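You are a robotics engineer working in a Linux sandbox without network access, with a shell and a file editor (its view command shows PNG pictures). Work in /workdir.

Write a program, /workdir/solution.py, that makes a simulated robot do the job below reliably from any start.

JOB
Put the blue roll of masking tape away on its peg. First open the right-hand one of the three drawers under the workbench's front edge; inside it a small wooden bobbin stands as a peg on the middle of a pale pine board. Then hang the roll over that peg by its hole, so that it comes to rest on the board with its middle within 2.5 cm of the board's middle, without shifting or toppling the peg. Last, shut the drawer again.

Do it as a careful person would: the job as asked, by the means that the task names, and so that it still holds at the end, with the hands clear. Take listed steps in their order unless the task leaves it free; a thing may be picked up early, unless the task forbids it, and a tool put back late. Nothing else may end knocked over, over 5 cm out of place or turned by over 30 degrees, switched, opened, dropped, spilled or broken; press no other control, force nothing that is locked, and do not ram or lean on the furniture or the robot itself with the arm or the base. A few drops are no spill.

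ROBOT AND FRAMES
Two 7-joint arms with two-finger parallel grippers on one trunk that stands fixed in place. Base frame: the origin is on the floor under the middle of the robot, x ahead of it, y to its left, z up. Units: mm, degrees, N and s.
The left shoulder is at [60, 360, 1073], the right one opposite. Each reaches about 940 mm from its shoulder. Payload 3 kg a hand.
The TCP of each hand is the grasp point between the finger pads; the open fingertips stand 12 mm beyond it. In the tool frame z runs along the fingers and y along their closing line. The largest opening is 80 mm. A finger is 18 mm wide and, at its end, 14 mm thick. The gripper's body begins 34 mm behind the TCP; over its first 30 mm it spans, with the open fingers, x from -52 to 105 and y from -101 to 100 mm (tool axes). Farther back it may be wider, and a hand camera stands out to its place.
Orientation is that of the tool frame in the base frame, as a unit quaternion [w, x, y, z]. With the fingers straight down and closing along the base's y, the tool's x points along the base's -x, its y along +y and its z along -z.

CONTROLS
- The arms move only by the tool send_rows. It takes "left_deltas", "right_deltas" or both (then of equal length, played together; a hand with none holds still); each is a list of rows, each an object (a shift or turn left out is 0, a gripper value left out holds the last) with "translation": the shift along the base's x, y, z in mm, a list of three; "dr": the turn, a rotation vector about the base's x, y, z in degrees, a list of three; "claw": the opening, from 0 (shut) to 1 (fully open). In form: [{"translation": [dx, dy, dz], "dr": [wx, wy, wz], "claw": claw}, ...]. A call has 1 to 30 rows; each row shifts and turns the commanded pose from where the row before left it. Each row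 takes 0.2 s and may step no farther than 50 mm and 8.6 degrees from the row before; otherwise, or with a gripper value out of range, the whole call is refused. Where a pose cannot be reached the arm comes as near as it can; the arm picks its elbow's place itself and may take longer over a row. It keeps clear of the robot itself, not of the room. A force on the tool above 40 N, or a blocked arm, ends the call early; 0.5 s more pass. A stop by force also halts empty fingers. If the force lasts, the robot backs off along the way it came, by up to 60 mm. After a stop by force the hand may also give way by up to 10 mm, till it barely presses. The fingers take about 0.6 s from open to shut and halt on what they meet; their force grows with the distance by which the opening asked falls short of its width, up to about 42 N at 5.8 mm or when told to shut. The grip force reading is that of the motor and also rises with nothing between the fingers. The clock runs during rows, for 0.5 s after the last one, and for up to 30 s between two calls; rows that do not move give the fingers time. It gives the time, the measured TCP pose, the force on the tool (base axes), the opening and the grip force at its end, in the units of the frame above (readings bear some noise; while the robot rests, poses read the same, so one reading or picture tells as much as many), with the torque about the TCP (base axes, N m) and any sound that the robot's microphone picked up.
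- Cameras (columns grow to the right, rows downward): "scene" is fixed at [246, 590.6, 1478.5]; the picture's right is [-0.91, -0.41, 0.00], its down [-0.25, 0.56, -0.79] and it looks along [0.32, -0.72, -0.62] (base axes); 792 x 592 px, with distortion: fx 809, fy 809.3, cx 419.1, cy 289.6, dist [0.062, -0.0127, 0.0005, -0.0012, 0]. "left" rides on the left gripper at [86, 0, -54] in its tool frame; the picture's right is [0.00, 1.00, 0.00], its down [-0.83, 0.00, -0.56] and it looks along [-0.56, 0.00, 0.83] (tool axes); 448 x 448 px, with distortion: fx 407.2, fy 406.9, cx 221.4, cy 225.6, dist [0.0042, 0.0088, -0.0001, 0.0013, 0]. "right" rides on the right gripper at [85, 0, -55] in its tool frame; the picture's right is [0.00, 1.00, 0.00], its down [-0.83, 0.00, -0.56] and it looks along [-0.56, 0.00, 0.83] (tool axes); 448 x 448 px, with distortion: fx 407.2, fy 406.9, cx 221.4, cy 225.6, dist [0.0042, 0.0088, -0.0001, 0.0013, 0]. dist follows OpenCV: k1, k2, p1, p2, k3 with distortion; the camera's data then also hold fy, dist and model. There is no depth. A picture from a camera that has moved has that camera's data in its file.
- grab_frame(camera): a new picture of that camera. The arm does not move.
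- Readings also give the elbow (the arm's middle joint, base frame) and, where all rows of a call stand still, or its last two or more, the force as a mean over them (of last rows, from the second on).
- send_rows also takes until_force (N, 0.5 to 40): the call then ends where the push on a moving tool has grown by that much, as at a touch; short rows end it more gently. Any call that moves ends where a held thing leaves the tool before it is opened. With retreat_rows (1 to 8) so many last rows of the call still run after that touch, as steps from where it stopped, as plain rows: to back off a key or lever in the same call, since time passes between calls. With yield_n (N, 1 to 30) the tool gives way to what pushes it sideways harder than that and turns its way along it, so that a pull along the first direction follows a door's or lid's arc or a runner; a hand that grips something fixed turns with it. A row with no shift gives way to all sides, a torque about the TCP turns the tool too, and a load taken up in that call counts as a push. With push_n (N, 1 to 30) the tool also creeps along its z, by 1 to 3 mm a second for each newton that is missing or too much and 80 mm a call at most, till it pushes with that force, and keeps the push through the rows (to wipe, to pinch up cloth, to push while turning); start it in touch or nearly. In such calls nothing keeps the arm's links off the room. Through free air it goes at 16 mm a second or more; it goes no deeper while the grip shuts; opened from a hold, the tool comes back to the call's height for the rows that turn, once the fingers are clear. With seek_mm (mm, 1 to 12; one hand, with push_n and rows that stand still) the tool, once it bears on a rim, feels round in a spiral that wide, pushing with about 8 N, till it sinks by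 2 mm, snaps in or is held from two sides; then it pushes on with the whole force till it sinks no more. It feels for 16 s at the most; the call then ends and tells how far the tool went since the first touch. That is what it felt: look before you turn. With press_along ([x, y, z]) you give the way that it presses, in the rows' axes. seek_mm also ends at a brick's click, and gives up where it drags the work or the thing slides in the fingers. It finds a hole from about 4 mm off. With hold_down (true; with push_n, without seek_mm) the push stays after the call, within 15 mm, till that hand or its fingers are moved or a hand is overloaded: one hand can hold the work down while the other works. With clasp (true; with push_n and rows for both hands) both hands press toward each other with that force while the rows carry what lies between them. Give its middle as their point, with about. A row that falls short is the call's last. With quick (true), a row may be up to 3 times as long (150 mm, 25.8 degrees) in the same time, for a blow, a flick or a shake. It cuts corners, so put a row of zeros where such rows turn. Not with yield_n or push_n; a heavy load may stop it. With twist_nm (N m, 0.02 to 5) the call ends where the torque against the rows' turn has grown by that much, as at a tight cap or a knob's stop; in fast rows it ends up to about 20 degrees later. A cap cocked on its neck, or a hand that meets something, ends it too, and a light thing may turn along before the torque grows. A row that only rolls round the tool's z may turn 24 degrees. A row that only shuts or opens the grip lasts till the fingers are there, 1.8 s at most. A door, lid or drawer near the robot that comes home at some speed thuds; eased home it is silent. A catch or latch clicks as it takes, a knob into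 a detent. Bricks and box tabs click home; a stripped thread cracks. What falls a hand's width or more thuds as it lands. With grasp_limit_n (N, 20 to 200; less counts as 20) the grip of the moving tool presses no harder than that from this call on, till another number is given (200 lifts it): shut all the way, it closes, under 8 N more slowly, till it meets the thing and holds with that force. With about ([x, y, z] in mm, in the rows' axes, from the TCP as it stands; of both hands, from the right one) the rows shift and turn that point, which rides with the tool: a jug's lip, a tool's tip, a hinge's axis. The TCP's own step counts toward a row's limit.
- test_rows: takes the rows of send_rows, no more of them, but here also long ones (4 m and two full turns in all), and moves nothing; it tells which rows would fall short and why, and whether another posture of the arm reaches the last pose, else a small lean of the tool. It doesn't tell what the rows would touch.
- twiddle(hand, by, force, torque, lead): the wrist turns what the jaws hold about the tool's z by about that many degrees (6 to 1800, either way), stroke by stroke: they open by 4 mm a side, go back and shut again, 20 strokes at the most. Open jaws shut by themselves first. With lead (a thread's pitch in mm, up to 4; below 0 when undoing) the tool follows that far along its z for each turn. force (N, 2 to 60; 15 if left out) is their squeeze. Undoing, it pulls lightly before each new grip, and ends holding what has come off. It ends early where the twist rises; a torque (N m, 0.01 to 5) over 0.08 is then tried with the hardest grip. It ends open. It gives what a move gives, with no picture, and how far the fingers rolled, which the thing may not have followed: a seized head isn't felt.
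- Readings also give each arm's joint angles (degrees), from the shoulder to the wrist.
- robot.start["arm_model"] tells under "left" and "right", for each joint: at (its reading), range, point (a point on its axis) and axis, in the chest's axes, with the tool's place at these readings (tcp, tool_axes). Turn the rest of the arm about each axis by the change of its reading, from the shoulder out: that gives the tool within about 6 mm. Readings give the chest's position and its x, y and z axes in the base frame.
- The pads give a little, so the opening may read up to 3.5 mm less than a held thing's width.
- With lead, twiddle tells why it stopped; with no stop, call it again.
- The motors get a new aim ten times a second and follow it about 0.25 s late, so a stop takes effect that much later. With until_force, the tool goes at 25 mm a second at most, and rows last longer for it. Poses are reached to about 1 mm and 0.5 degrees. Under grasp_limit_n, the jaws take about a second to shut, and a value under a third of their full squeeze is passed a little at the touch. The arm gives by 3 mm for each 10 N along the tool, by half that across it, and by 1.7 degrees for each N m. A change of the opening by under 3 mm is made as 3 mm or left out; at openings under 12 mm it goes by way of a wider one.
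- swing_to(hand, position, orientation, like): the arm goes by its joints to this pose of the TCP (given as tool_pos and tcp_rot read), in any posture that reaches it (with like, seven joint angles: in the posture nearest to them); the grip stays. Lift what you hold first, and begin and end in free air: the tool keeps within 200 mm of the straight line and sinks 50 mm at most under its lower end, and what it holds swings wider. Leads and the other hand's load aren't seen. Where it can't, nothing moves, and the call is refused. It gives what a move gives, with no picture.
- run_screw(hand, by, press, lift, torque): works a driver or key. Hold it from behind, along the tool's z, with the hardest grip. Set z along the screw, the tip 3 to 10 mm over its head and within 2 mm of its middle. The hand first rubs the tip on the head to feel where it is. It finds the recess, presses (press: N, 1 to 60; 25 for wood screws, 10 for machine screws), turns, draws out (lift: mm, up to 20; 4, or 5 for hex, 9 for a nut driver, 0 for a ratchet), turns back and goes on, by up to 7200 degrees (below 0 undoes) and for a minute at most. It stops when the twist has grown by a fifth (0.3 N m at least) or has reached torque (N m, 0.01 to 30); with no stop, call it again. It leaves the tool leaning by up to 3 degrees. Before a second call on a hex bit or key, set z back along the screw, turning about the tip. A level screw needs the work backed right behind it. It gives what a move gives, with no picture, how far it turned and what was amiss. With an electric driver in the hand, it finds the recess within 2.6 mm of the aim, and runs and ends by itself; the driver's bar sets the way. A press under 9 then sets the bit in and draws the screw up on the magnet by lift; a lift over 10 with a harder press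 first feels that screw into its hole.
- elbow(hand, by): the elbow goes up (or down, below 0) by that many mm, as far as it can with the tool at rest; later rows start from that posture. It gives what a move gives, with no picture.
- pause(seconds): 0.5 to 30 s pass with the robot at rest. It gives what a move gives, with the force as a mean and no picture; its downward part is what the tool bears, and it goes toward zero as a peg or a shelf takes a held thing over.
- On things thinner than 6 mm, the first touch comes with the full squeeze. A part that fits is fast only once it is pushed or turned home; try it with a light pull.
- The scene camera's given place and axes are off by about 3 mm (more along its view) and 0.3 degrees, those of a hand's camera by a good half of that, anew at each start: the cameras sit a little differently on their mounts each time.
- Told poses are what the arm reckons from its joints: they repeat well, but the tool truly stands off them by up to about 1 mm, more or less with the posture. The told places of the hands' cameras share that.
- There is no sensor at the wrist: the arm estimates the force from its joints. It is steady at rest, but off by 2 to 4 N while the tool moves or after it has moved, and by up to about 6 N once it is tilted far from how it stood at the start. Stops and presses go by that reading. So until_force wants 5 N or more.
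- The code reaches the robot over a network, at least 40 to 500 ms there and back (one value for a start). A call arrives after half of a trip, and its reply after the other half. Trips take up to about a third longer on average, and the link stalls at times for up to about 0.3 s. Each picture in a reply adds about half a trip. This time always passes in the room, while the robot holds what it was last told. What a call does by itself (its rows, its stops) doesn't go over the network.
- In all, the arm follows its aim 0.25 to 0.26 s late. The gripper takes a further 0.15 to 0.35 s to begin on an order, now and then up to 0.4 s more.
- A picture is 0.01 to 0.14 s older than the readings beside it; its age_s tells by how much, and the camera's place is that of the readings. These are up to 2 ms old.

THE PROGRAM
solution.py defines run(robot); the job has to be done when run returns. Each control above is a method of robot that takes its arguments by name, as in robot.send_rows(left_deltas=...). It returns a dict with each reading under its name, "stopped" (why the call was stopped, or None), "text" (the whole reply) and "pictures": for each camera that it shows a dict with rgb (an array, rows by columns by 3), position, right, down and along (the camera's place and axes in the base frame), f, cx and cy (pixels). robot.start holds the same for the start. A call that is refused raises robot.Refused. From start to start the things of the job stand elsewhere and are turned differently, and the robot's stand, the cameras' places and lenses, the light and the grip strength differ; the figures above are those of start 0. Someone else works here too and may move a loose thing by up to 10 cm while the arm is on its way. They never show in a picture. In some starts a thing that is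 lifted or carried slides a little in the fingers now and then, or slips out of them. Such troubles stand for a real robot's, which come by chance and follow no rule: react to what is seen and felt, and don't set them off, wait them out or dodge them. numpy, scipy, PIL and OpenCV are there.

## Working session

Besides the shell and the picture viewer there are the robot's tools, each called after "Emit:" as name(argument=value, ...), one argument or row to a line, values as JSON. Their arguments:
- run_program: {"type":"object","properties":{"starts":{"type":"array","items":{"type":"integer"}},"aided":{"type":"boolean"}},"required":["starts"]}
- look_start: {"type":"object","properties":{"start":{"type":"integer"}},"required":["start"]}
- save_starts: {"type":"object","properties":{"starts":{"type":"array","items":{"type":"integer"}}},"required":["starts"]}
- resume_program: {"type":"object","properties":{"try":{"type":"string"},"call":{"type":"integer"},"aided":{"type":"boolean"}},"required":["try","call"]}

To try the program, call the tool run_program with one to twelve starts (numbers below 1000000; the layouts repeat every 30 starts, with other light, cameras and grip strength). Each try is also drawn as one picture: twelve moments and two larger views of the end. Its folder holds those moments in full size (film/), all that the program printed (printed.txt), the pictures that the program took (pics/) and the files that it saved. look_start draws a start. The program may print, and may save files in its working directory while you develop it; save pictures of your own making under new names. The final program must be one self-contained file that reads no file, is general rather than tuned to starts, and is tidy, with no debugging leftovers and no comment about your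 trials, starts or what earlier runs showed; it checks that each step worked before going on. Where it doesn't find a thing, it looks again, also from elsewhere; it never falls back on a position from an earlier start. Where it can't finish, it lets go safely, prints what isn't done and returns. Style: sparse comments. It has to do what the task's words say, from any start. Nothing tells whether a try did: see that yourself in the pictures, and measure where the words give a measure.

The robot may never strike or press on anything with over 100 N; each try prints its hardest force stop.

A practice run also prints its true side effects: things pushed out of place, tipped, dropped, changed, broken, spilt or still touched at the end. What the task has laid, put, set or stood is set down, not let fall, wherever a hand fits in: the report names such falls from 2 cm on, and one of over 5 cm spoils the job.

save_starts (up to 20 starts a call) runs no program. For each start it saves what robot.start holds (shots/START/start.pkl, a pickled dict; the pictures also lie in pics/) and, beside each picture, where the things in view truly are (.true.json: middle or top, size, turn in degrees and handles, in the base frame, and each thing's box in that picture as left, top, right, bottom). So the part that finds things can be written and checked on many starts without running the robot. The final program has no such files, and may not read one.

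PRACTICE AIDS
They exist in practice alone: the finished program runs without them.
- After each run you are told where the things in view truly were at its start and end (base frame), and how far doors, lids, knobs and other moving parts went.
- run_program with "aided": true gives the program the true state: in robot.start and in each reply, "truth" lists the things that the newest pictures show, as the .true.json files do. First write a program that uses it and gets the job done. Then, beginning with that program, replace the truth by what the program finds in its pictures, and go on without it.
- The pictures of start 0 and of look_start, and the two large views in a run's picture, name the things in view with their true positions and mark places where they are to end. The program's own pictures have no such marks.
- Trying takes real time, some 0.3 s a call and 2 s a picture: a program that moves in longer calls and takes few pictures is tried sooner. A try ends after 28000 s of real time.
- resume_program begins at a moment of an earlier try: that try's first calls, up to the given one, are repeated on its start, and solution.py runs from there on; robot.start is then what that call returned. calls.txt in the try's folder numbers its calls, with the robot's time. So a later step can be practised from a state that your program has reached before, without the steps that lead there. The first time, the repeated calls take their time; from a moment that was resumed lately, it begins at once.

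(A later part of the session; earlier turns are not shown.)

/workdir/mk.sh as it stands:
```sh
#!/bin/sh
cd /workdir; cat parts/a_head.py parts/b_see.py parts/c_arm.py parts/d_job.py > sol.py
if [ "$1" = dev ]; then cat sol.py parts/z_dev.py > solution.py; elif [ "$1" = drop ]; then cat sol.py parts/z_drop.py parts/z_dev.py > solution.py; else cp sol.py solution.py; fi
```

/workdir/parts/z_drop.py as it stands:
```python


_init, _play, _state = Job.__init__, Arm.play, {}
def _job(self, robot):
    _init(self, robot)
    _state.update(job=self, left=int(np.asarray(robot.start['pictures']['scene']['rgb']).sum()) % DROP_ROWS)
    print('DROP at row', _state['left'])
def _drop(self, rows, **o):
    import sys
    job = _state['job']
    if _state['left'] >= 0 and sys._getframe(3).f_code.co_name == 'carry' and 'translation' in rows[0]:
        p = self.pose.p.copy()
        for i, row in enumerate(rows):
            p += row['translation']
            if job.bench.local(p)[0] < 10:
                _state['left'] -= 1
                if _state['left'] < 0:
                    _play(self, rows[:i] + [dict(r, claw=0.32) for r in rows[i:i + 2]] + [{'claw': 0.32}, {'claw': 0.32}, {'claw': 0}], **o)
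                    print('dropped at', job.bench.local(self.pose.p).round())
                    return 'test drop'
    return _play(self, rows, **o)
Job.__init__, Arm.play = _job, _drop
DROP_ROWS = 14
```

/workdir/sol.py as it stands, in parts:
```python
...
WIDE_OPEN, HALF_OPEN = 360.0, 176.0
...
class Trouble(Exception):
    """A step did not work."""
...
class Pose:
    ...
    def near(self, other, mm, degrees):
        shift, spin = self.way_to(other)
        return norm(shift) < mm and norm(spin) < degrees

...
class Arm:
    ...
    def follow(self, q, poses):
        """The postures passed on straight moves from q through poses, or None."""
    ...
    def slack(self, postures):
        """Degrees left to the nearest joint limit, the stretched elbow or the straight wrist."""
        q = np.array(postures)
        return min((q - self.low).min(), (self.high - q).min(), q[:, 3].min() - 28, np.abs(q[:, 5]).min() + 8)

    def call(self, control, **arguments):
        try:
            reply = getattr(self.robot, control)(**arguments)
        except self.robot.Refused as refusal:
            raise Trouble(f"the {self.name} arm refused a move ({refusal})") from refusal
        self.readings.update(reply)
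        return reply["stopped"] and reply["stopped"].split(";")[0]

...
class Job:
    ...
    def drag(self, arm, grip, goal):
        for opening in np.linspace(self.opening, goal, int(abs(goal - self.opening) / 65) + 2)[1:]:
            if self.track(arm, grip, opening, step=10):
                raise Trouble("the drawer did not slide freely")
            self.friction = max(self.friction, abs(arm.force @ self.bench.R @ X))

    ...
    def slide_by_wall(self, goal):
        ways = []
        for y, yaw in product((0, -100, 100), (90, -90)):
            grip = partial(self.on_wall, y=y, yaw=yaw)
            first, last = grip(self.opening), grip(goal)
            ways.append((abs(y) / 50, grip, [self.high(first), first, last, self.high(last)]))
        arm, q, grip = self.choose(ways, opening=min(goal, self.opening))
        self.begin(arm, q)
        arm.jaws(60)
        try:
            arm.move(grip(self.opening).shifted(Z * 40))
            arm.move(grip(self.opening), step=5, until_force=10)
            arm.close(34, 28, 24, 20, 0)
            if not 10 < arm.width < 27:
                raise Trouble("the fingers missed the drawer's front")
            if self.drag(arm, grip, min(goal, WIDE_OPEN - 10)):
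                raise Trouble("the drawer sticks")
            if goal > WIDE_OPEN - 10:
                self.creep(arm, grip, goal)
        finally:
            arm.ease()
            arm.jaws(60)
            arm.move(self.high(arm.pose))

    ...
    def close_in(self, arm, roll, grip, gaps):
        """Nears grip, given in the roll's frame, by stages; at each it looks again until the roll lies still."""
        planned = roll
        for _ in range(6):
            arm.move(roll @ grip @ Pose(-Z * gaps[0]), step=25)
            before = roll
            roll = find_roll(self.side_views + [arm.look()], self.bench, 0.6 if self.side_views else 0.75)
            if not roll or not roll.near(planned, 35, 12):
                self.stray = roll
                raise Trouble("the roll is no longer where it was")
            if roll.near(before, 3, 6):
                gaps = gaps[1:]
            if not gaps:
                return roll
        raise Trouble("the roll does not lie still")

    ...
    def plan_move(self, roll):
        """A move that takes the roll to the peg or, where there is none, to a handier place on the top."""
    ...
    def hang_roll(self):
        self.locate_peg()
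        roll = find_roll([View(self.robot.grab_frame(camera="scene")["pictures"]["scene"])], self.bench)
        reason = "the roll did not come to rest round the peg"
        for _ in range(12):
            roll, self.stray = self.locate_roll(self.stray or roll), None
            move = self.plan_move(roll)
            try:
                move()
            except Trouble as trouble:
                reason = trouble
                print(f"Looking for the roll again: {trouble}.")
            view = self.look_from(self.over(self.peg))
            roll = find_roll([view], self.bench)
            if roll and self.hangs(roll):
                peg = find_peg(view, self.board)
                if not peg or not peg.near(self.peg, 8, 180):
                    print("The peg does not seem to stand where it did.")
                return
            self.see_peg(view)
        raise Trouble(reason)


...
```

Emit:
run_program(
  starts=[206,208,210],
)

```text
start 206: the program ran to its end; ended at 234 s after 127 calls; force stops 0; side effects: none; picture: runs/032_start206/film.png
truly, at the start (base frame, mm): right bench drawer middle [947.0, 139.0, 717.0], slid to 0.0 (shut 0.0, open 359.0); masking tape middle [891.0, 5.0, 878.0], turned -78.0 degrees
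truly, at the end (base frame, mm): right bench drawer middle [947.0, 139.0, 717.0], slid to -0.0 (shut 0.0, open 359.0); masking tape middle [1072.0, 45.0, 719.0], turned -70.0 degrees; pine shelf blank middle [1080.0, 35.0, 694.0], turned 2.0 degrees; beech bobbin middle [1080.0, 35.0, 724.0], turned -88.0 degrees
truly, parts that move: right bench drawer slides from 0 (shut) to 359 (open) mm: 0 at the start, 0 to 357.4 on the way, -0 at the end; second screw thread slides from 0 (shut) to 12 (open) mm: 0 at the start, 0 to 0 on the way, 0 at the end; screw thread slides from 0 (shut) to 12 (open) mm: 0 at the start, 0 to 0 on the way, 0 at the end; brass screw turns from 0 (shut) to 2160 (open) degrees: 0 at the start, 0 to 0 on the way, 0 at the end; walnut peg slides from 0 (shut) to 22 (open) mm: 0 at the start, 0 to 0 on the way, 0 at the end; second brass screw turns from 0 (shut) to 2160 (open) degrees: 0 at the start, 0 to 0 on the way, 0 at the end
The roll hangs on its peg and the drawer is shut.

start 208: the program ran to its end; ended at 240 s after 120 calls; force stops 0; side effects: none; picture: runs/032_start208/film.png
truly, at the start (base frame, mm): right bench drawer middle [862.0, 45.0, 715.0], slid to 0.0 (shut 0.0, open 359.0); masking tape middle [780.0, 67.0, 875.0], turned -169.0 degrees; walnut peg middle [974.0, 359.0, 914.0], slid to 0.0 (shut 0.0, open 22.0)
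truly, at the end (base frame, mm): right bench drawer middle [862.0, 45.0, 715.0], slid to -0.0 (shut 0.0, open 359.0); masking tape middle [865.0, -54.0, 716.0], turned 163.0 degrees; pine shelf blank middle [863.0, -65.0, 691.0], turned 0.0 degrees; beech bobbin middle [863.0, -65.0, 722.0], turned -90.0 degrees
truly, parts that move: right bench drawer slides from 0 (shut) to 359 (open) mm: 0 at the start, 0 to 358.6 on the way, -0 at the end; walnut peg slides from 0 (shut) to 22 (open) mm: 0 at the start, 0 to 0 on the way, 0 at the end; second screw thread slides from 0 (shut) to 12 (open) mm: 0 at the start, 0 to 0 on the way, 0 at the end; screw thread slides from 0 (shut) to 12 (open) mm: 0 at the start, 0 to 0 on the way, 0 at the end
The roll hangs on its peg and the drawer is shut.

start 210: the program ran to its end; ended at 296 s after 148 calls; force stops 0; side effects: none; picture: runs/032_start210/film.png
truly, at the start (base frame, mm): right bench drawer middle [946.0, -19.0, 722.0], slid to 0.0 (shut 0.0, open 359.0); masking tape middle [916.0, 109.0, 882.0], turned -172.0 degrees
truly, at the end (base frame, mm): right bench drawer middle [946.0, -19.0, 722.0], slid to -0.0 (shut 0.0, open 359.0); masking tape middle [1015.0, -113.0, 723.0], turned -179.0 degrees; pine shelf blank middle [1012.0, -125.0, 698.0], turned 3.0 degrees; beech bobbin middle [1012.0, -125.0, 729.0], turned -87.0 degrees
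truly, parts that move: right bench drawer slides from 0 (shut) to 359 (open) mm: 0 at the start, 0 to 356.3 on the way, -0 at the end; second screw thread slides from 0 (shut) to 12 (open) mm: 0 at the start, 0 to 0 on the way, 0 at the end; second brass screw turns from 0 (shut) to 2160 (open) degrees: 0 at the start, 0 to 0 on the way, 0 at the end; screw thread slides from 0 (shut) to 12 (open) mm: 0 at the start, 0 to 0 on the way, 0 at the end; brass screw turns from 0 (shut) to 2160 (open) degrees: 0 at the start, 0 to 0 on the way, 0 at the end; walnut peg slides from 0 (shut) to 22 (open) mm: 0 at the start, 0 to 0 on the way, 0 at the end; second wire nail slides from 0 (shut) to 22 (open) mm: 0 at the start, 0 to 0 on the way, 0 at the end; middle bench drawer slides from 0 (shut) to 359 (open) mm: 0 at the start, 0 to 0 on the way, 0 at the end
Looking for the roll again: the left arm did not get through (fell short).
The roll hangs on its peg and the drawer is shut.
```

```bash
cd /workdir && sed -n '/picture .* scene/,$p' runs/032_start210/moves.txt | cut -c1-260 | head -75; echo; grep -E "push_handle|creep|drag" runs/032_start208/moves.txt | cut -c1-220
```

```text
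   picture 5 hang_roll scene tape None None drawer None peg None
   find_roll [907.4 111.7 880.5] yaw 3.2 tilt 0.0 (2.4 s)
   plan_pick left [ 29.2  47.9 -20.8  56.9   3.1  58.8  34.3] 15 [  3.1 -47.    7.6] yaw -0.0 tilt 158.0 (0.5 s)
119.8 left begin<plan_move [ 581.3 -150.8 1058. ] F [-0.7  1.1  0.9] w 20.1 q [43. 35.  2. 70. -1. 75. 48.] 
121.5 left plan_move<hang_roll [ 583.1 -150.2  921. ] F [ 0.6 -1.8  1. ] w 20.1 q [43. 42.  2. 79. -1. 59. 48.] 
   picture 6 plan_move left tape None None drawer None peg None
124.2 left withdraw<plan_move [ 582.9 -150.2 1058.3] F [ 0.6 -1.2 -0.7] w 20.1 q [43. 36.  2. 69. -1. 76. 48.] 
   find_board [ 658.2 -146.5  708.2] yaw 2.9 tilt 0.0 (0.6 s)
   find_peg [ 658.4 -146.7  708.2] yaw 2.9 tilt 0.0 (0.1 s)
126.5 left begin<move_roll [ 856.4  144.8 1057.5] F [-0.3 -1.   1. ] w 20.1 q [ 29.  48. -20.  57.   2.  59.  35.] 
128.0 left jaws<pick [ 856.9  144.6 1058.2] F [ 0.3 -0.5  0.2] w 42.0 q [ 29.  48. -20.  57.   2.  59.  35.] 
129.7 left close_in<pick [857.  144.9 980.7] F [1.4 0.8 1.1] w 42.0 q [ 29.  50. -19.  64.   2.  49.  36.] 
   picture 7 close_in left tape None None drawer None peg None
   find_roll [918.8 108.4 880.5] yaw 3.2 tilt 0.0 (0.1 s)
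131.5 left close_in<pick [869.  140.1 981.7] F [ 0.4 -0.7 -0.5] w 42.0 q [ 28.  54. -19.  57.   2.  53.  36.] 
   picture 8 close_in left tape None None drawer None peg None
   find_roll [918.9 108.9 880.5] yaw 3.2 tilt 0.0 (0.1 s)
133.9 left close_in<pick [890.  150.3 925.7] F [0.4 0.5 1. ] w 42.0 q [ 24.  64. -18.  47.   3.  52.  36.] 
   picture 9 close_in left tape None None drawer None peg None
   find_roll [918.9 108.4 880.5] yaw 3.2 tilt 0.0 (0.1 s)
137.3 left pick<move_roll [902.3 152.1 889.9] F [-0.1 -0.4  1.6] w 42.0 q [ 20.  79. -16.  24.   3.  60.  36.] 
139.4 left jaws<pick [902.4 152.5 889.5] F [ 0.8 -0.3  1.2] w 18.0 q [ 20.  79. -16.  24.   3.  60.  36.] 
   picture 10 check_hold left tape None None drawer None peg None
   find_held_roll [920.4 109.  881. ] yaw 18.3 tilt 0.3 (0.1 s)
   check_hold [ -0.  -47.    9.1] yaw 0.1 tilt 157.8 (0.1 s)
   plan_carry FAILED (0.0 s)
   picture 11 check_hold left tape None None drawer None peg None
   find_held_roll [920.4 108.9 881. ] yaw 18.3 tilt 0.2 (0.1 s)
   check_hold [ -0.  -47.    9.1] yaw 0.1 tilt 157.8 (0.1 s)
   plan_carry FAILED (0.2 s)
142.5 left put_back<move_roll [902.8 152.1 889.5] F [ 0.9 -0.4  0.6] w 18.0 q [ 20.  77. -15.  27.   2.  58.  37.] stopped in row 3 (left hand): the force on the tool changed by as much as was asked stopped in row 3 (left hand): the force on the tool changed b
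144.2 left jaws<move_roll [902.8 152.1 889.5] F [ 0.3 -0.3  0.7] w 27.0 q [ 20.  77. -15.  27.   2.  58.  37.] 
145.4 left withdraw<move_roll [902.7 152.9 893.7] F [ 0.9 -1.  -1.1] w 27.0 q [ 21.  75. -16.  31.   2.  57.  36.] 
147.4 left withdraw<move_roll [900.3 152.2 966.8] F [ 1.1 -0.1  1.3] w 27.0 q [ 21.  69. -14.  31.   0.  62.  36.] 
149.6 left begin<hang_roll [ 582.  -151.  1057.4] F [-0.4 -0.4 -0.9] w 27.0 q [44. 35.  0. 70. -0. 75. 48.] 
151.3 left hang_roll [ 585.2 -151.   922.3] F [-0.7  0.2 -0.3] w 27.0 q [44. 42.  1. 79. -0. 59. 47.] 
   picture 12 hang_roll left tape None None drawer None peg None
154.0 left withdraw<hang_roll [ 585.  -150.3 1057. ] F [ 0.  -0.2 -0.8] w 27.0 q [44. 36.  1. 69. -0. 75. 48.] 
   find_roll None (0.0 s)
   find_board [ 658.  -146.5  708. ] yaw 3.0 tilt 0.0 (0.5 s)
   find_peg [ 658.3 -146.7  708. ] yaw 3.0 tilt 0.0 (0.1 s)
157.0 left begin<locate_roll [ 653.5  -36.  1058.1] F [ 0.  -0.5  0.1] w 27.0 q [35. 26.  0. 87. -7. 60. 41.] 
159.0 left locate_roll<hang_roll [ 653.9  -33.7 1117.2] F [ 1.4 -1.3  0.7] w 27.0 q [35. 24.  0. 81. -7. 67. 40.] 
   picture 13 locate_roll left tape None None drawer None peg None
   find_roll [923.3 107.8 880.5] yaw 3.2 tilt 0.0 (0.1 s)
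   plan_pick left [ 16.6  45.    2.4  61.  -22.5  52.9  46.5] 15 [  4.2 -47.    7.9] yaw -0.0 tilt 152.0 (0.6 s)
161.9 left begin<plan_move [ 582.9 -151.5 1056.9] F [1.  0.4 0. ] w 27.0 q [44. 36.  0. 69. -0. 75. 48.] 
163.8 left plan_move<hang_roll [ 584.3 -150.8  921.7] F [-0.4 -0.7  1.3] w 27.0 q [44. 42.  1. 79. -0. 59. 48.] 
   picture 14 plan_move left tape None None drawer None peg None
166.5 left withdraw<plan_move [ 584.1 -150.8 1058.4] F [-0.5  0.4  0.3] w 27.0 q [43. 36.  1. 69. -1. 76. 48.] 
   find_board [ 658.1 -146.6  708.2] yaw 2.9 tilt 0.0 (0.5 s)
   find_peg [ 658.2 -146.8  708.2] yaw 2.9 tilt 0.0 (0.1 s)
168.9 left begin<move_roll [ 863.   138.1 1057.5] F [-0.4 -1.4  1.3] w 27.0 q [ 17.  45.   2.  61. -22.  53.  47.] 
170.2 left jaws<pick [ 863.8  137.6 1057.7] F [ 1.1 -0.3  0.3] w 42.0 q [ 17.  45.   2.  61. -22.  53.  46.] 
171.9 left close_in<pick [863.3 137.6 977.5] F [ 0.8 -0.4  1.4] w 42.0 q [ 17.  48.   0.  67. -24.  44.  50.] 
   picture 15 close_in left tape None None drawer None peg None
   find_roll [922.3 108.4 880.5] yaw 3.2 tilt 0.0 (0.1 s)
174.2 left close_in<pick [889.9 146.9 925.3] F [ 0.2 -1.4  1.3] w 42.0 q [ 16.  59.   0.  56. -23.  44.  48.] 
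   picture 16 close_in left tape None None drawer None peg None
   find_roll [922.  108.4 880.5] yaw 3.2 tilt 0.0 (0.1 s)
177.5 left pick<move_roll [907.5 153.9 888.7] F [0.4 0.3 2.1] w 42.0 q [ 16.  69.   0.  43. -22.  46.  46.] 
179.2 left jaws<pick [907.5 153.9 889.1] F [0.2 0.9 1.6] w 19.2 q [ 16.  69.   0.  44. -22.  46.  46.] 
   picture 17 check_hold left tape None None drawer None peg None
   find_held_roll [924.8 110.2 880.9] yaw 18.2 tilt 1.1 (0.1 s)
   check_hold [  1.4 -46.9   8.5] yaw 0.3 tilt 151.3 (0.1 s)
   plan_carry [652.1 -88.5 728.2] yaw 3.2 tilt 151.3 (0.0 s)
181.3 left carry<move_roll [906.8 153.8 909.4] F [ 0.9 -0.5 -0.2] w 19.2 q [ 16.  66.   0.  45. -21.  47.  46.] 
   picture 18 check_hold left tape None None drawer None peg None
   find_held_roll [924.9 110.5 901.9] yaw 18.3 tilt 1.1 (0.1 s)
   check_hold [  0.4 -46.8   8.2] yaw 0.5 tilt 152.1 (0.1 s)
184.5 left carry<move_roll [758.   25.7 908.1] F [ 0.6  0.4 -0.4] w 18.9 q [ 25.  41.   1.  90. -32.  26.  55.] 
   picture 19 check_hold left tape None None drawer None peg None
   find_held_roll [765.  -21.  900.5] yaw 3.2 tilt 0.5 (0.1 s)
   check_hold [  0.1 -46.9   9.3] yaw 0.4 tilt 151.9 (0.1 s)
188.0 left carry<move_roll [646.5  19.5 792.4] F [ 0.5 -0.1  0.2] w 18.9 q [ 40.  42. -13. 108. -48.   9.  82.] 

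53.4 right track<drag [603.7  47.3 720.1] F [14.4  4.9 -5.5] w 0.0 q [  46.   54.   -2.  101. -123.   50.   68.] 
55.6 right track<drag [538.7  47.8 719. ] F [15.   0.4 -4.7] w 0.0 q [  45.   48.    2.  110. -117.   44.   65.] 
57.7 right track<drag [479.5  48.  718.4] F [14.3 -1.9 -5.4] w 0.0 q [  49.   44.    4.  118. -116.   48.   69.] 
84.8 right track<drag [466.2  49.7 777.1] F [15.8  4.6 -2.5] w 22.1 q [ 44.  34.   2. 120.  -2.  26. -43.] 
87.2 right track<drag [400.9  49.9 777.1] F [13.7  4.3 -2. ] w 22.1 q [ 48.  29.   2. 129.  -3.  22. -37.] 
89.2 right track<drag [343.5  50.2 777.1] F [12.7  3.6 -3.9] w 22.1 q [ 52.  26.   3. 136.  -4.  18. -32.] 
92.8 right track<creep [334.1  50.  777.4] F [14.3  3.4 -6.5] w 22.1 q [ 53.  25.   3. 137.  -4.  18. -30.] 
185.3 right track<drag [389.5  50.3 778.6] F [-14.6  -4.    5.8] w 22.1 q [ 29.  30.  19. 130. -24.  24. -21.] 
187.5 right track<drag [455.5  49.6 778.8] F [-14.5  -2.9   5.7] w 22.1 q [ 26.  35.  19. 120. -23.  28. -28.] 
189.7 right track<drag [517.4  49.4 778.5] F [-16.   -4.    7.8] w 22.1 q [ 23.  40.  19. 111. -22.  33. -33.] 
212.9 right push_handle<slide_by_handle [450.3  49.4 734.7] F [-0.6 -0.7 -1.4] w 0.0 q [  56.   40.   -1.  122. -112.   47.   70.] 
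215.1 right track<drag [504.   49.4 735.5] F [-15.9  -3.8   4.2] w 0.0 q [  52.   43.   -3.  116. -115.   42.   68.] 
217.4 right track<drag [565.2  49.1 735.2] F [-16.   -2.5   7.8] w 0.0 q [  50.   48.   -6.  107. -115.   39.   65.] 
219.5 right track<drag [619.6  49.  730.7] F [-16.2  -3.8  12.5] w 0.0 q [  55.   58.  -10.   99. -123.   60.   76.] 
220.5 right track<push_handle [615.8  46.2 723.5] F [-0.2 -1.4 -0.9] w 0.0 q [  54.   58.   -9.  100. -122.   56.   74.] 
226.6 right track<creep [630.6  45.7 723.3] F [-2.3 -0.1  0.5] w 0.0 q [  55.   61.  -10.   97. -124.   62.   76.] stopped in row 26 (right hand): the force on the tool changed by as much as was asked stopped in row 26 (
229.9 right track<creep [630.8  46.3 723.2] F [-0.7 -0.3  0.1] w 0.0 q [  55.   62.  -11.   97. -124.   63.   77.] stopped in row 13 (right hand): the force on the tool changed by as much as was asked stopped in row 13 (
```

```bash
cd /workdir && python3 - <<'E'
A=[l.split() for l in open('runs/031_start208/calls.txt')];B=[l.split() for l in open('runs/032_start208/calls.txt')]
print(len(A),len(B))
M=[l for l in open('runs/032_start208/moves.txt') if l[0].isdigit() or l.startswith('   picture')]
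pa=pb=0
for a,b,m in zip(A,B,M):
    da,db=float(a[1])-pa,float(b[1])-pb;pa,pb=float(a[1]),float(b[1])
    if abs(da-db)>0.35 or len(a)>4: print(a,b,'%.1f %.1f'%(da,db),m[:110].strip())
E
```

```text
120 120
['1', '3.2', 's', 'send_rows'] ['1', '2.5', 's', 'send_rows'] 3.2 2.5 2.5 left locate_bench<open_drawer [ 400.6  210.3 1179.6] F [-0.2 -0.1  0.1] w 80.0 q [ 12. -35.   9. 136.   5.
['2', '6.1', 's', 'send_rows'] ['2', '6.0', 's', 'send_rows'] 2.9 3.5 6.0 right locate_bench<open_drawer [ 400.3 -210.5 1179.9] F [ 0.8 -1.6 -0.9] w 80.0 q [ 17. -34.   5. 136.   3
['6', '13.8', 's', 'swing_to'] ['6', '14.6', 's', 'swing_to'] 2.6 3.3 14.6 right begin<locate_bench [ 487.9   49.  1048.7] F [ 0.6 -0.5 -1.4] w 80.0 q [ 41.   2.   6. 125. -31.  39
['31', '64.3', 's', 'send_rows'] ['31', '66.1', 's', 'send_rows'] 2.6 3.5 66.1 right slide_by_handle<slide_to [ 444.6   49.5 1051.7] F [ 0.8 -1.7 -1. ] w 19.8 q [ 46.  -3.   8. 135. -8
['39', '80.3', 's', 'send_rows'] ['39', '81.4', 's', 'send_rows'] 2.4 1.6 81.4 right jaws<close [515.   49.5 776.8] F [-4.8 -1.3  1.9] w 22.1 q [ 41.  38.   1. 112.  -2.  31. -47.]
['52', '106.7', 's', 'swing_to'] ['52', '107.5', 's', 'swing_to'] 3.6 2.9 107.5 left begin<locate_peg [ 441.6   49.4 1051.9] F [ 0.1  0.4 -0.3] w 80.0 q [ 40.  -8.  -0. 131.   0.  57.
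['59', '116.8', 's', 'send_rows'] ['59', '117.2', 's', 'send_rows'] 3.0 2.2 117.2 left withdraw<plan_move [ 426.   -61.6 1052.2] F [-0.8  0.2 -1.1] w 80.0 q [ 47.   3.   2. 118.  -0.  59
['80', '147.9', 's', 'send_rows'] ['80', '149.0', 's', 'send_rows'] 2.6 3.1 149.0 left touch_down<carry [504.8  -6.3 722.2] F [-0.5  0.8 -0.9] w 16.3 q [ 20.  43.  16. 117. -64.  18.  90
['89', '166.8', 's', 'swing_to'] ['89', '168.8', 's', 'swing_to'] 2.6 3.1 168.8 right begin<slide_by_wall [ 334.4   49.1 1051.4] F [ 0.2 -0.6  0.7] w 60.2 q [ 25.  -9.  30. 131.   6.
['90', '167.9', 's', 'send_rows'] ['90', '170.6', 's', 'send_rows'] 1.1 1.8 170.6 right jaws<slide_by_wall [ 333.8   50.5 1051.8] F [ 0.  -1.5 -0.2] w 60.2 q [ 25.  -9.  30. 131.   6.  5
['114', '223.0', 's', 'send_rows'] ['114', '226.6', 's', 'send_rows'] 5.4 6.1 226.6 right track<creep [630.6  45.7 723.3] F [-2.3 -0.1  0.5] w 0.0 q [  55.   61.  -10.   97. -124.   62.
['115', '226.8', 's', 'send_rows'] ['115', '229.9', 's', 'send_rows'] 3.8 3.3 229.9 right track<creep [630.8  46.3 723.2] F [-0.7 -0.3  0.1] w 0.0 q [  55.   62.  -11.   97. -124.   63.
```

```bash
cd /workdir && cat > solution.py <<'E'
def run(robot):
    print(robot.start.get("stopped")); print(robot.start["text"][:900])
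E
```

```text
(no output)
```

Emit:
resume_program(
  try="031_start208",
  call=115,
)

```text
start 208: the program ran to its end; ended at 227 s after 0 calls; force stops 1, the hardest at 40 N; side effects: bench drawer3 is still touched; picture: runs/033_start208/film.png
truly, at the start (base frame, mm): right bench drawer middle [862.0, 45.0, 715.0], slid to 0.0 (shut 0.0, open 359.0); masking tape middle [780.0, 67.0, 875.0], turned -169.0 degrees; walnut peg middle [974.0, 359.0, 914.0], slid to 0.0 (shut 0.0, open 22.0)
truly, at the end (base frame, mm): right bench drawer middle [862.0, 45.0, 715.0], slid to -0.0 (shut 0.0, open 359.0); masking tape middle [865.0, -54.0, 716.0], turned 163.0 degrees; cherry panel middle [1036.0, -36.0, 872.0], turned -87.0 degrees; hinge board middle [1018.0, 204.0, 883.0], turned -90.0 degrees
truly, parts that move: right bench drawer slides from 0 (shut) to 359 (open) mm: 0 at the start, 0 to 358.8 on the way, -0 at the end; walnut peg slides from 0 (shut) to 22 (open) mm: 0 at the start, 0 to 0 on the way, 0 at the end
stopped in row 15 (right hand): the force on the tool changed by as much as was asked; the commanded pose now lies on the row's line, as far along as the tool got
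clock: 226.8
left_tool_pos: [400.0, 499.5, 1129.7]
left_tcp_rot: [-0.001, -0.001, 1.0, 0.001]
left_contact_force: [-1.9, 1.0, 0.6]
left_torque: [-0.09, -0.27, 0.14]
left_grip_width: 27.5
left_gripper_force: 0.0
left_joint angles: [-22.4, -34.4, 0.1, 142.9, -0.1, 71.6, -22.1]
left_elbow: [-41.9, 318.0, 1380.0]
right_tool_pos: [630.9, 46.2, 724.1]
right_tcp_rot: [0.467, -0.528, 0.531, -0.471]
right_contact_force: [-2.3, -0.5, -0.7]
right_torque: [0.09, 0.41, -0.3]
right_grip_width: 0.0
right_gripper_force: 0.2
right_joint angles: [55.3, 61.3, -10.7, 96.8, -123.7, 62.3, 76.9]
right_elbow: [253.1, -108.9, 1154.1]
right joints allow a turn about the tool's z of: [70.0, -290.0]
chest position: [-0.1, -0.0, 1073.0]
chest axes: [[1.0, 0.0, 0.0001], [0.0, 1.0, 0.0], [-0.0001, 0.0, 1.0]]
stops so far: 1, the hardest at 40 N
stopped in row 15 (right hand): the force on the tool changed by as much a
```

Emit:
resume_program(
  try="031_start208",
  call=114,
)

```text
start 208: the program ran to its end; ended at 223 s after 0 calls; force stops 1, the hardest at 40 N; side effects: bench drawer3 is still touched; picture: runs/034_start208/film.png
truly, at the start (base frame, mm): right bench drawer middle [862.0, 45.0, 715.0], slid to 0.0 (shut 0.0, open 359.0); masking tape middle [780.0, 67.0, 875.0], turned -169.0 degrees; walnut peg middle [974.0, 359.0, 914.0], slid to 0.0 (shut 0.0, open 22.0)
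truly, at the end (base frame, mm): right bench drawer middle [862.0, 45.0, 715.0], slid to -0.0 (shut 0.0, open 359.0); masking tape middle [865.0, -54.0, 716.0], turned 163.0 degrees; cherry panel middle [1036.0, -36.0, 872.0], turned -87.0 degrees; hinge board middle [1018.0, 204.0, 883.0], turned -90.0 degrees
truly, parts that move: right bench drawer slides from 0 (shut) to 359 (open) mm: 0 at the start, 0 to 358.8 on the way, -0 at the end; walnut peg slides from 0 (shut) to 22 (open) mm: 0 at the start, 0 to 0 on the way, 0 at the end
stopped in row 23 (right hand): the force on the tool passed its limit at 40 N (the readings are from after the stop); the commanded pose is now the measured one
clock: 223.0
left_tool_pos: [399.8, 499.3, 1129.7]
left_tcp_rot: [-0.001, -0.001, 1.0, 0.001]
left_contact_force: [-1.4, -0.4, -1.3]
left_torque: [0.1, -0.07, 0.1]
left_grip_width: 27.5
left_gripper_force: 0.0
left_joint angles: [-22.4, -34.4, 0.1, 142.9, -0.1, 71.6, -22.1]
left_elbow: [-41.9, 318.0, 1380.0]
right_tool_pos: [630.3, 46.7, 725.9]
right_tcp_rot: [0.463, -0.532, 0.534, -0.466]
right_contact_force: [-0.2, 1.4, -0.9]
right_torque: [0.15, 0.34, -0.33]
right_grip_width: 0.3
right_gripper_force: 0.1
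right_joint angles: [55.1, 60.6, -10.6, 97.1, -123.7, 61.2, 76.6]
right_elbow: [253.1, -109.9, 1157.1]
right joints allow a turn about the tool's z of: [70.0, -290.0]
chest position: [-0.3, -0.2, 1073.0]
chest axes: [[1.0, 0.0, 0.0003], [0.0, 1.0, 0.0001], [-0.0003, -0.0001, 1.0]]
stops so far: 1, the hardest at 40 N
stopped in row 23 (right hand): the force on the tool passed its lim
```

```bash
cd /workdir && cp parts/d_job.py parts/d_job7.py && cp parts/c_arm.py parts/c_arm7.py && python3 - <<'E'
p='parts/c_arm.py';s=open(p).read()
old='''    def call(self, control, **arguments):
'''
new='''    def reaches(self, pose):
        passed = self.follow(self.joints, [pose])
        return passed is not None and self.slack(passed) > 2

    def call(self, control, **arguments):
'''
assert old in s;open(p,'w').write(s.replace(old,new))
p='parts/d_job.py';s=open(p).read()
old='''            if not roll or not roll.near(planned, 35, 12):
                self.stray = roll
                raise Trouble("the roll is no longer where it was")
'''
new='''            if not roll or not roll.near(planned, 35 if arm.reaches(roll @ grip) else 4, 12):
                self.stray = roll
                raise Trouble("the roll is not where it was seen before")
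'''
assert old in s;s=s.replace(old,new)
old='''            move = self.plan_move(roll)
            try:
                move()
'''
new='''            try:
                move = self.plan_move(roll)
                move()
'''
assert old in s;s=s.replace(old,new)
old='''            if self.drag(arm, grip, min(goal, WIDE_OPEN - 10)):
                raise Trouble("the drawer sticks")
'''
new='''            self.drag(arm, grip, min(goal, WIDE_OPEN - 10))
'''
assert old in s;s=s.replace(old,new)
open(p,'w').write(s)
E
./mk.sh dev; awk 'length>120' sol.py; python3 -m pyflakes sol.py 2>&1 | head; grep -n -B3 -A1 "^# " sol.py | sed -n 1,200p | grep -A3 -B3 -E "# (Pictures|Arms|The job)"
```

```text
python3.13: No module named pyflakes
115-    return Pose([x, y, z], turn(Z, yaw) @ turn(Y, -lean) @ DOWN)
116-
117-
118:# Pictures
119-
--
189-        return np.maximum(norm(du * nu + dv * nv) - 1.5 * norm(du * nv - dv * nu), 0)
--
417-    return max(fits, key=lambda fit: fit[0])[1]
418-
419-
420:# Arms
421-
422:# The gripper's body, the box at its back, the camera and the wrist as spheres in the tool frame.
423-HAND_BALLS = np.array([[0, y, -55, 21] for y in (-83, -55, -28, 0, 28, 55, 83)]
--
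593-        return View(self.robot.grab_frame(camera=self.name)["pictures"][self.name], self.pose, self.width)
594-
595-
596:# The job
597-
```

Emit:
run_program(
  starts=[210,1057,1096],
)

```text
start 210: the program ran to its end; ended at 352 s after 185 calls; force stops 0; side effects: none; picture: runs/035_start210/film.png
truly, at the start (base frame, mm): right bench drawer middle [946.0, -19.0, 722.0], slid to 0.0 (shut 0.0, open 359.0); masking tape middle [916.0, 109.0, 882.0], turned -172.0 degrees
truly, at the end (base frame, mm): right bench drawer middle [946.0, -19.0, 722.0], slid to -0.0 (shut 0.0, open 359.0); masking tape middle [1013.0, -114.0, 723.0], turned -161.0 degrees; pine shelf blank middle [1012.0, -125.0, 698.0], turned 3.0 degrees; beech bobbin middle [1012.0, -125.0, 729.0], turned -87.0 degrees
truly, parts that move: right bench drawer slides from 0 (shut) to 359 (open) mm: 0 at the start, 0 to 356.1 on the way, -0 at the end; second screw thread slides from 0 (shut) to 12 (open) mm: 0 at the start, 0 to 0 on the way, 0 at the end; second brass screw turns from 0 (shut) to 2160 (open) degrees: 0 at the start, 0 to 0 on the way, 0 at the end; screw thread slides from 0 (shut) to 12 (open) mm: 0 at the start, 0 to 0 on the way, 0 at the end; brass screw turns from 0 (shut) to 2160 (open) degrees: 0 at the start, 0 to 0 on the way, 0 at the end; walnut peg slides from 0 (shut) to 22 (open) mm: 0 at the start, 0 to 0 on the way, 0 at the end; second wire nail slides from 0 (shut) to 22 (open) mm: 0 at the start, 0 to 0 on the way, 0 at the end; middle bench drawer slides from 0 (shut) to 359 (open) mm: 0 at the start, 0 to 0 on the way, 0 at the end
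Looking for the roll again: the roll is not where it was seen before.
Looking for the roll again: the left arm did not get through (stopped in row 6 (left hand): the held thing left the tool).
Looking for the roll again: the left arm did not get through (fell short).
The roll hangs on its peg and the drawer is shut.

start 1057: the program ran to its end; ended at 218 s after 121 calls; force stops 0; side effects: none; picture: runs/035_start1057/film.png
truly, at the start (base frame, mm): right bench drawer middle [858.0, 22.0, 707.0], slid to 0.0 (shut 0.0, open 359.0); masking tape middle [867.0, -144.0, 867.0], turned -105.0 degrees
truly, at the end (base frame, mm): right bench drawer middle [858.0, 22.0, 707.0], slid to -0.0 (shut 0.0, open 359.0); pine shelf blank middle [887.0, -89.0, 683.0], turned -1.0 degrees; beech bobbin middle [887.0, -89.0, 714.0], turned -91.0 degrees
truly, parts that move: right bench drawer slides from 0 (shut) to 359 (open) mm: 0 at the start, 0 to 358.8 on the way, -0 at the end; second screw thread slides from 0 (shut) to 12 (open) mm: 0 at the start, 0 to 0 on the way, 0 at the end; second brass screw turns from 0 (shut) to 2160 (open) degrees: 0 at the start, 0 to 0 on the way, 0 at the end; screw thread slides from 0 (shut) to 12 (open) mm: 0 at the start, 0 to 0 on the way, 0 at the end; brass screw turns from 0 (shut) to 2160 (open) degrees: 0 at the start, 0 to 0 on the way, 0 at the end; walnut peg slides from 0 (shut) to 22 (open) mm: 0 at the start, 0 to 0 on the way, 0 at the end
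The roll hangs on its peg and the drawer is shut.

start 1096: the program ran to its end; ended at 218 s after 120 calls; force stops 0; side effects: none; picture: runs/035_start1096/film.png
truly, at the start (base frame, mm): right bench drawer middle [900.0, 139.0, 720.0], slid to 0.0 (shut 0.0, open 359.0); masking tape middle [889.0, 5.0, 880.0], turned 73.0 degrees; walnut peg middle [974.0, 464.0, 918.0], slid to 0.0 (shut 0.0, open 22.0)
truly, at the end (base frame, mm): right bench drawer middle [900.0, 139.0, 720.0], slid to -0.0 (shut 0.0, open 359.0); masking tape middle [1009.0, 51.0, 721.0], turned 73.0 degrees; pine shelf blank middle [1010.0, 41.0, 696.0], turned 7.0 degrees; beech bobbin middle [1010.0, 41.0, 727.0], turned -83.0 degrees
truly, parts that move: right bench drawer slides from 0 (shut) to 359 (open) mm: 0 at the start, 0 to 358.2 on the way, -0 at the end; walnut peg slides from 0 (shut) to 22 (open) mm: 0 at the start, 0 to 0 on the way, 0 at the end; second screw thread slides from 0 (shut) to 12 (open) mm: 0 at the start, 0 to 0 on the way, 0 at the end; screw thread slides from 0 (shut) to 12 (open) mm: 0 at the start, 0 to 0 on the way, 0 at the end; second brass screw turns from 0 (shut) to 2160 (open) degrees: 0 at the start, 0 to 0 on the way, 0 at the end
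The roll hangs on its peg and the drawer is shut.
```

```bash
cd /workdir && sed -n '/picture .* scene/,$p' runs/035_start210/moves.txt | grep -v -E "picture|find_board|find_peg|plan_move|withdraw<hang| hang_roll|begin<hang" | cut -c1-200 | head -85
```

```text
   find_roll [907.2 111.6 880.6] yaw 3.2 tilt 0.0 (2.2 s)
   plan_pick left [ 29.2  47.8 -20.8  57.    3.1  58.8  34.3] 15 [  3.1 -47.    7.6] yaw -0.0 tilt 158.0 (0.5 s)
129.4 left begin<move_roll [ 856.8  144.7 1057.8] F [ 0.7 -1.   0.6] w 20.1 q [ 29.  48. -20.  56.   3.  60.  34.] 
130.9 left jaws<pick [ 856.7  144.2 1057.8] F [ 1.4 -0.4  0.7] w 42.0 q [ 29.  48. -20.  57.   3.  59.  34.] 
132.6 left close_in<pick [856.9 145.1 981.9] F [ 0.9 -0.5  1.7] w 42.0 q [ 29.  50. -20.  64.   2.  49.  36.] 
   find_roll [918.9 108.5 880.6] yaw 3.2 tilt 0.0 (0.1 s)
134.4 left withdraw<move_roll [857.2 144.1 986.4] F [ 1.1 -1.6 -2.5] w 42.0 q [ 29.  50. -20.  64.   2.  50.  36.] 
136.1 left withdraw<move_roll [ 857.2  146.  1057.5] F [ 0.9 -0.6 -0.8] w 42.0 q [ 28.  48. -20.  57.   2.  59.  35.] 
   find_roll None (0.0 s)
   plan_pick left [ 13.9  42.6   2.6  66.2 -14.6  45.3  26.5] 0 [  4.2 -47.    7.9] yaw -0.0 tilt 152.0 (0.6 s)
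150.5 left begin<move_roll [ 869.1  153.4 1057.5] F [ 0.1 -0.5  1.2] w 42.0 q [ 14.  43.   2.  66. -14.  46.  26.] 
151.6 left jaws<pick [ 869.5  152.5 1058.1] F [ 0.5 -0.5  1. ] w 42.0 q [ 14.  43.   2.  66. -14.  46.  26.] 
153.5 left close_in<pick [869.1 152.9 977.5] F [0.4 0.8 0. ] w 42.0 q [ 14.  47.   1.  71. -15.  36.  29.] 
   find_roll [918.8 107.9 880.6] yaw 3.2 tilt 0.0 (0.1 s)
155.6 left close_in<pick [897.4 153.5 925.9] F [0.  0.3 1. ] w 42.0 q [ 14.  58.   1.  58. -15.  38.  27.] 
   find_roll [919.3 107.6 880.6] yaw 3.2 tilt 0.0 (0.1 s)
159.0 left pick<move_roll [916.2 155.1 889. ] F [ 1.5 -0.3  1.4] w 42.0 q [ 14.  69.   1.  44. -14.  41.  25.] 
160.8 left jaws<pick [916.2 155.2 889.1] F [ 0.6 -0.3  0.6] w 18.0 q [ 14.  68.   1.  45. -14.  40.  26.] 
   find_held_roll [919.6 109.6 881.4] yaw 3.0 tilt 1.1 (0.1 s)
   check_hold [  2.8 -45.7   7.4] yaw 0.4 tilt 151.1 (0.1 s)
   plan_carry [644.5 -90.8 727.5] yaw 13.2 tilt 151.1 (0.1 s)
162.7 left carry<move_roll [916.  154.9 909.6] F [ 1.3 -1.2  0.3] w 18.0 q [ 14.  66.   1.  46. -14.  41.  25.] 
   find_held_roll [920.5 109.2 901.7] yaw 3.0 tilt 1.1 (0.1 s)
   check_hold [  1.9 -45.9   8. ] yaw 0.5 tilt 151.1 (0.1 s)
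165.2 left carry<move_roll [816.7  75.3 909.2] F [ 0.  -0.5  3.2] w 0.0 q [ 27.  48.  -7.  80. -19.  30.  48.] stopped in row 6 (left hand): the held thing left the tool stopped in row 6 (left hand): 
   check_hold FAILED (0.0 s)
166.4 left withdraw<move_roll [816.8  75.6 913.7] F [ 1.5 -1.4  0.3] w 0.0 q [ 27.  47.  -7.  80. -19.  30.  48.] 
168.6 left withdraw<move_roll [ 816.7   75.1 1058.8] F [ 1.2 -0.1  1.2] w 0.0 q [ 26.  37.  -5.  75. -16.  44.  42.] 
   find_roll None (0.0 s)
178.7 left begin<locate_roll [ 653.8  -34.5 1058.1] F [-0.4 -0.9  0.5] w 0.0 q [34. 26.  0. 87. -7. 59. 41.] 
180.1 left locate_roll<hang_roll [ 653.8  -35.2 1117.9] F [ 0.   0.6 -0.1] w 0.0 q [35. 24.  1. 80. -7. 68. 41.] 
   find_roll [856.2  50.  880.6] yaw 3.2 tilt 0.0 (0.1 s)
   plan_pick left [21.2 50.9  0.3 45.6 -8.2 74.4 41.1] 15 [  1.5 -47.    6.8] yaw -0.0 tilt 168.0 (0.7 s)
189.9 left begin<move_roll [ 821.3   89.7 1058.5] F [-0.5 -0.6  0.3] w 0.0 q [22. 51. -1. 46. -7. 74. 41.] 
192.0 left jaws<pick [ 821.8   88.5 1058.6] F [ 0.1 -0.7  0.9] w 42.0 q [22. 51. -1. 45. -7. 74. 41.] 
193.5 left close_in<pick [821.6  88.3 985.8] F [-0.8  0.7  1.6] w 42.0 q [22. 51. -1. 56. -7. 64. 42.] 
   find_roll [854.5  50.7 880.6] yaw 3.2 tilt 0.0 (0.1 s)
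195.7 left close_in<pick [832.1  93.1 925.8] F [0.2 0.8 1.3] w 42.0 q [21. 56. -1. 56. -7. 59. 42.] 
   find_roll [854.6  50.6 880.6] yaw 3.2 tilt 0.0 (0.1 s)
198.9 left pick<move_roll [839.8  95.4 887.8] F [-0.2  0.   1. ] w 42.0 q [21. 62. -2. 51. -7. 58. 42.] 
200.8 left jaws<pick [839.5  95.4 887.7] F [0.  0.2 1.4] w 17.1 q [21. 62. -2. 51. -7. 58. 42.] 
   find_held_roll [857.4  53.4 882.3] yaw 18.3 tilt 3.2 (0.1 s)
   check_hold [ -2.7 -45.5   6. ] yaw 0.3 tilt 170.8 (0.1 s)
   plan_carry [651.8 -89.7 724.5] yaw 3.2 tilt 170.8 (0.0 s)
202.6 left carry<move_roll [839.2  94.7 908.7] F [-0.1  1.3  0.2] w 20.7 q [21. 60. -2. 51. -7. 60. 42.] 
   find_held_roll [857.1  53.1 880.7] yaw 18.3 tilt 0.3 (0.5 s)
   check_hold [  1.8 -45.2  28. ] yaw -0.1 tilt 168.0 (0.5 s)
   find_held_roll [857.   53.1 880.8] yaw 18.2 tilt 0.3 (0.2 s)
   check_hold [  1.8 -45.2  27.8] yaw -0.1 tilt 167.9 (0.2 s)
   plan_carry [807.   18.5 908.4] yaw 3.2 tilt 167.9 (0.0 s)
205.4 left carry<put_back [839.5  94.7 915. ] F [ 1.1 -0.5 -0.4] w 0.0 q [21. 60. -2. 50. -7. 61. 42.] stopped in row 1 (left hand): the held thing left the tool stopped in row 1 (left hand): the held
206.5 left withdraw<move_roll [839.4  94.7 919.7] F [-0.5  0.1 -2.3] w 0.0 q [21. 60. -2. 50. -7. 61. 41.] 
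208.8 left withdraw<move_roll [ 838.1   94.8 1041.3] F [ 0.5 -0.9  1. ] w 0.0 q [21. 62. -2. 28. -6. 81. 39.] 
   find_roll None (0.0 s)
217.8 left begin<locate_roll [ 653.7  -34.8 1057.8] F [ 0.1 -0.8  2.1] w 0.0 q [36. 26. -2. 87. -6. 59. 41.] 
219.1 left locate_roll<hang_roll [ 653.6  -34.5 1117.9] F [ 0.2  0.7 -0.1] w 0.0 q [36. 24. -1. 80. -6. 68. 40.] 
   find_roll [858.8  52.7 880.6] yaw 3.2 tilt 0.0 (0.1 s)
   plan_pick left [20.9 51.6  0.3 44.3 -8.1 74.8 40.8] 15 [  1.5 -47.    6.8] yaw -0.0 tilt 168.0 (0.7 s)
229.1 left begin<move_roll [ 824.5   92.5 1058.6] F [-0.3 -0.7 -0.7] w 0.0 q [21. 52. -0. 44. -7. 75. 40.] 
230.6 left jaws<pick [ 823.7   91.1 1058.1] F [-0.4 -0.4  1. ] w 42.3 q [21. 52. -0. 44. -8. 75. 41.] 
232.2 left close_in<pick [824.9  90.4 986. ] F [-0.5  0.5  0.8] w 42.3 q [21. 52. -1. 55. -8. 64. 42.] 
   find_roll [857.1  53.5 880.6] yaw 3.2 tilt 0.0 (0.1 s)
234.4 left close_in<pick [834.3  95.9 925.8] F [0.1 0.1 0.4] w 42.3 q [21. 57. -1. 55. -8. 59. 42.] 
   find_roll [857.   53.5 880.6] yaw 3.2 tilt 0.0 (0.1 s)
237.7 left pick<move_roll [841.8  98.7 887.1] F [ 0.9 -0.2  3.2] w 42.3 q [20. 62. -1. 52. -8. 57. 42.] 
239.4 left jaws<pick [841.8  98.6 887.3] F [ 0.7 -0.3  3.2] w 15.9 q [20. 62. -1. 52. -8. 57. 42.] 
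   find_held_roll [858.7  55.6 880.9] yaw 18.2 tilt 1.7 (0.1 s)
   check_hold [ -1.2 -46.1   6.9] yaw 0.3 tilt 168.0 (0.1 s)
   plan_carry [652.7 -89.1 725.6] yaw 3.2 tilt 168.0 (0.0 s)
241.1 left carry<move_roll [842.2  98.2 907.9] F [ 0.4  0.2 -0.2] w 15.9 q [20. 60. -1. 51. -8. 59. 42.] 
   find_held_roll [858.8  55.3 902.7] yaw 18.2 tilt 3.0 (0.1 s)
   check_hold [ -1.2 -45.9   5.6] yaw 0.5 tilt 169.4 (0.1 s)
243.7 left carry<move_roll [758.1  25.3 907.2] F [-0.2 -0.2 -0.1] w 15.9 q [ 24.  45.   3.  78. -10.  46.  35.] 
   find_held_roll [762.7 -20.8 902.7] yaw 3.2 tilt 1.7 (0.1 s)
   check_hold [ -0.7 -46.2   6.1] yaw 0.2 tilt 169.5 (0.1 s)
247.3 left carry<move_roll [646.5  18.9 790.7] F [0.3 0.4 0.7] w 15.9 q [ 30.  42.   1. 104. -14.  24.  46.] 
   find_held_roll [651.3 -26.2 786.9] yaw 3.4 tilt 3.5 (0.1 s)
   check_hold [ -1.  -45.2   5.4] yaw 0.3 tilt 171.7 (0.1 s)
249.9 left carry<move_roll [652.2 -89.  788.9] F [-0.4 -0.5 -0.3] w 15.9 q [ 37.  52.   1.  85. -13.  33.  51.] 
   find_held_roll [ 657.2 -135.   784.5] yaw 2.9 tilt 1.2 (0.1 s)
   check_hold [ -1.4 -46.    6.3] yaw 0.3 tilt 169.3 (0.1 s)
254.3 left touch_down<carry [652.9 -88.8 734.2] F [ 0.3 -0.5  1.4] w 15.9 q [ 38.  59.   0.  81. -13.  30.  52.] 
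257.0 left touch_down<carry [652.7 -88.6 728.8] F [ 0.  -0.7  2.1] w 15.9 q [ 38.  60.  -0.  81. -13.  30.  52.] stopped in row 9 (left hand): the force on the tool changed by as much as was asked sto
258.5 left jaws<move_roll [652.7 -88.5 728.8] F [ 0.1 -0.5  2. ] w 27.0 q [ 38.  60.  -0.  81. -13.  30.  52.] 
260.8 left withdraw<move_roll [652.8 -88.4 779.6] F [ 0.3  0.8 -0.3] w 27.0 q [ 37.  53.   0.  84. -12.  33.  51.] 
```

```bash
cd /workdir && ./mk.sh && cp solution.py final_v4.py && grep -n -E "truth|open\(|pickle|import " solution.py
```

```text
6:from contextlib import suppress
7:from functools import partial
8:from itertools import chain, product
10:import cv2
11:import numpy as np
12:from scipy.optimize import minimize
13:from scipy.spatial.transform import Rotation
```

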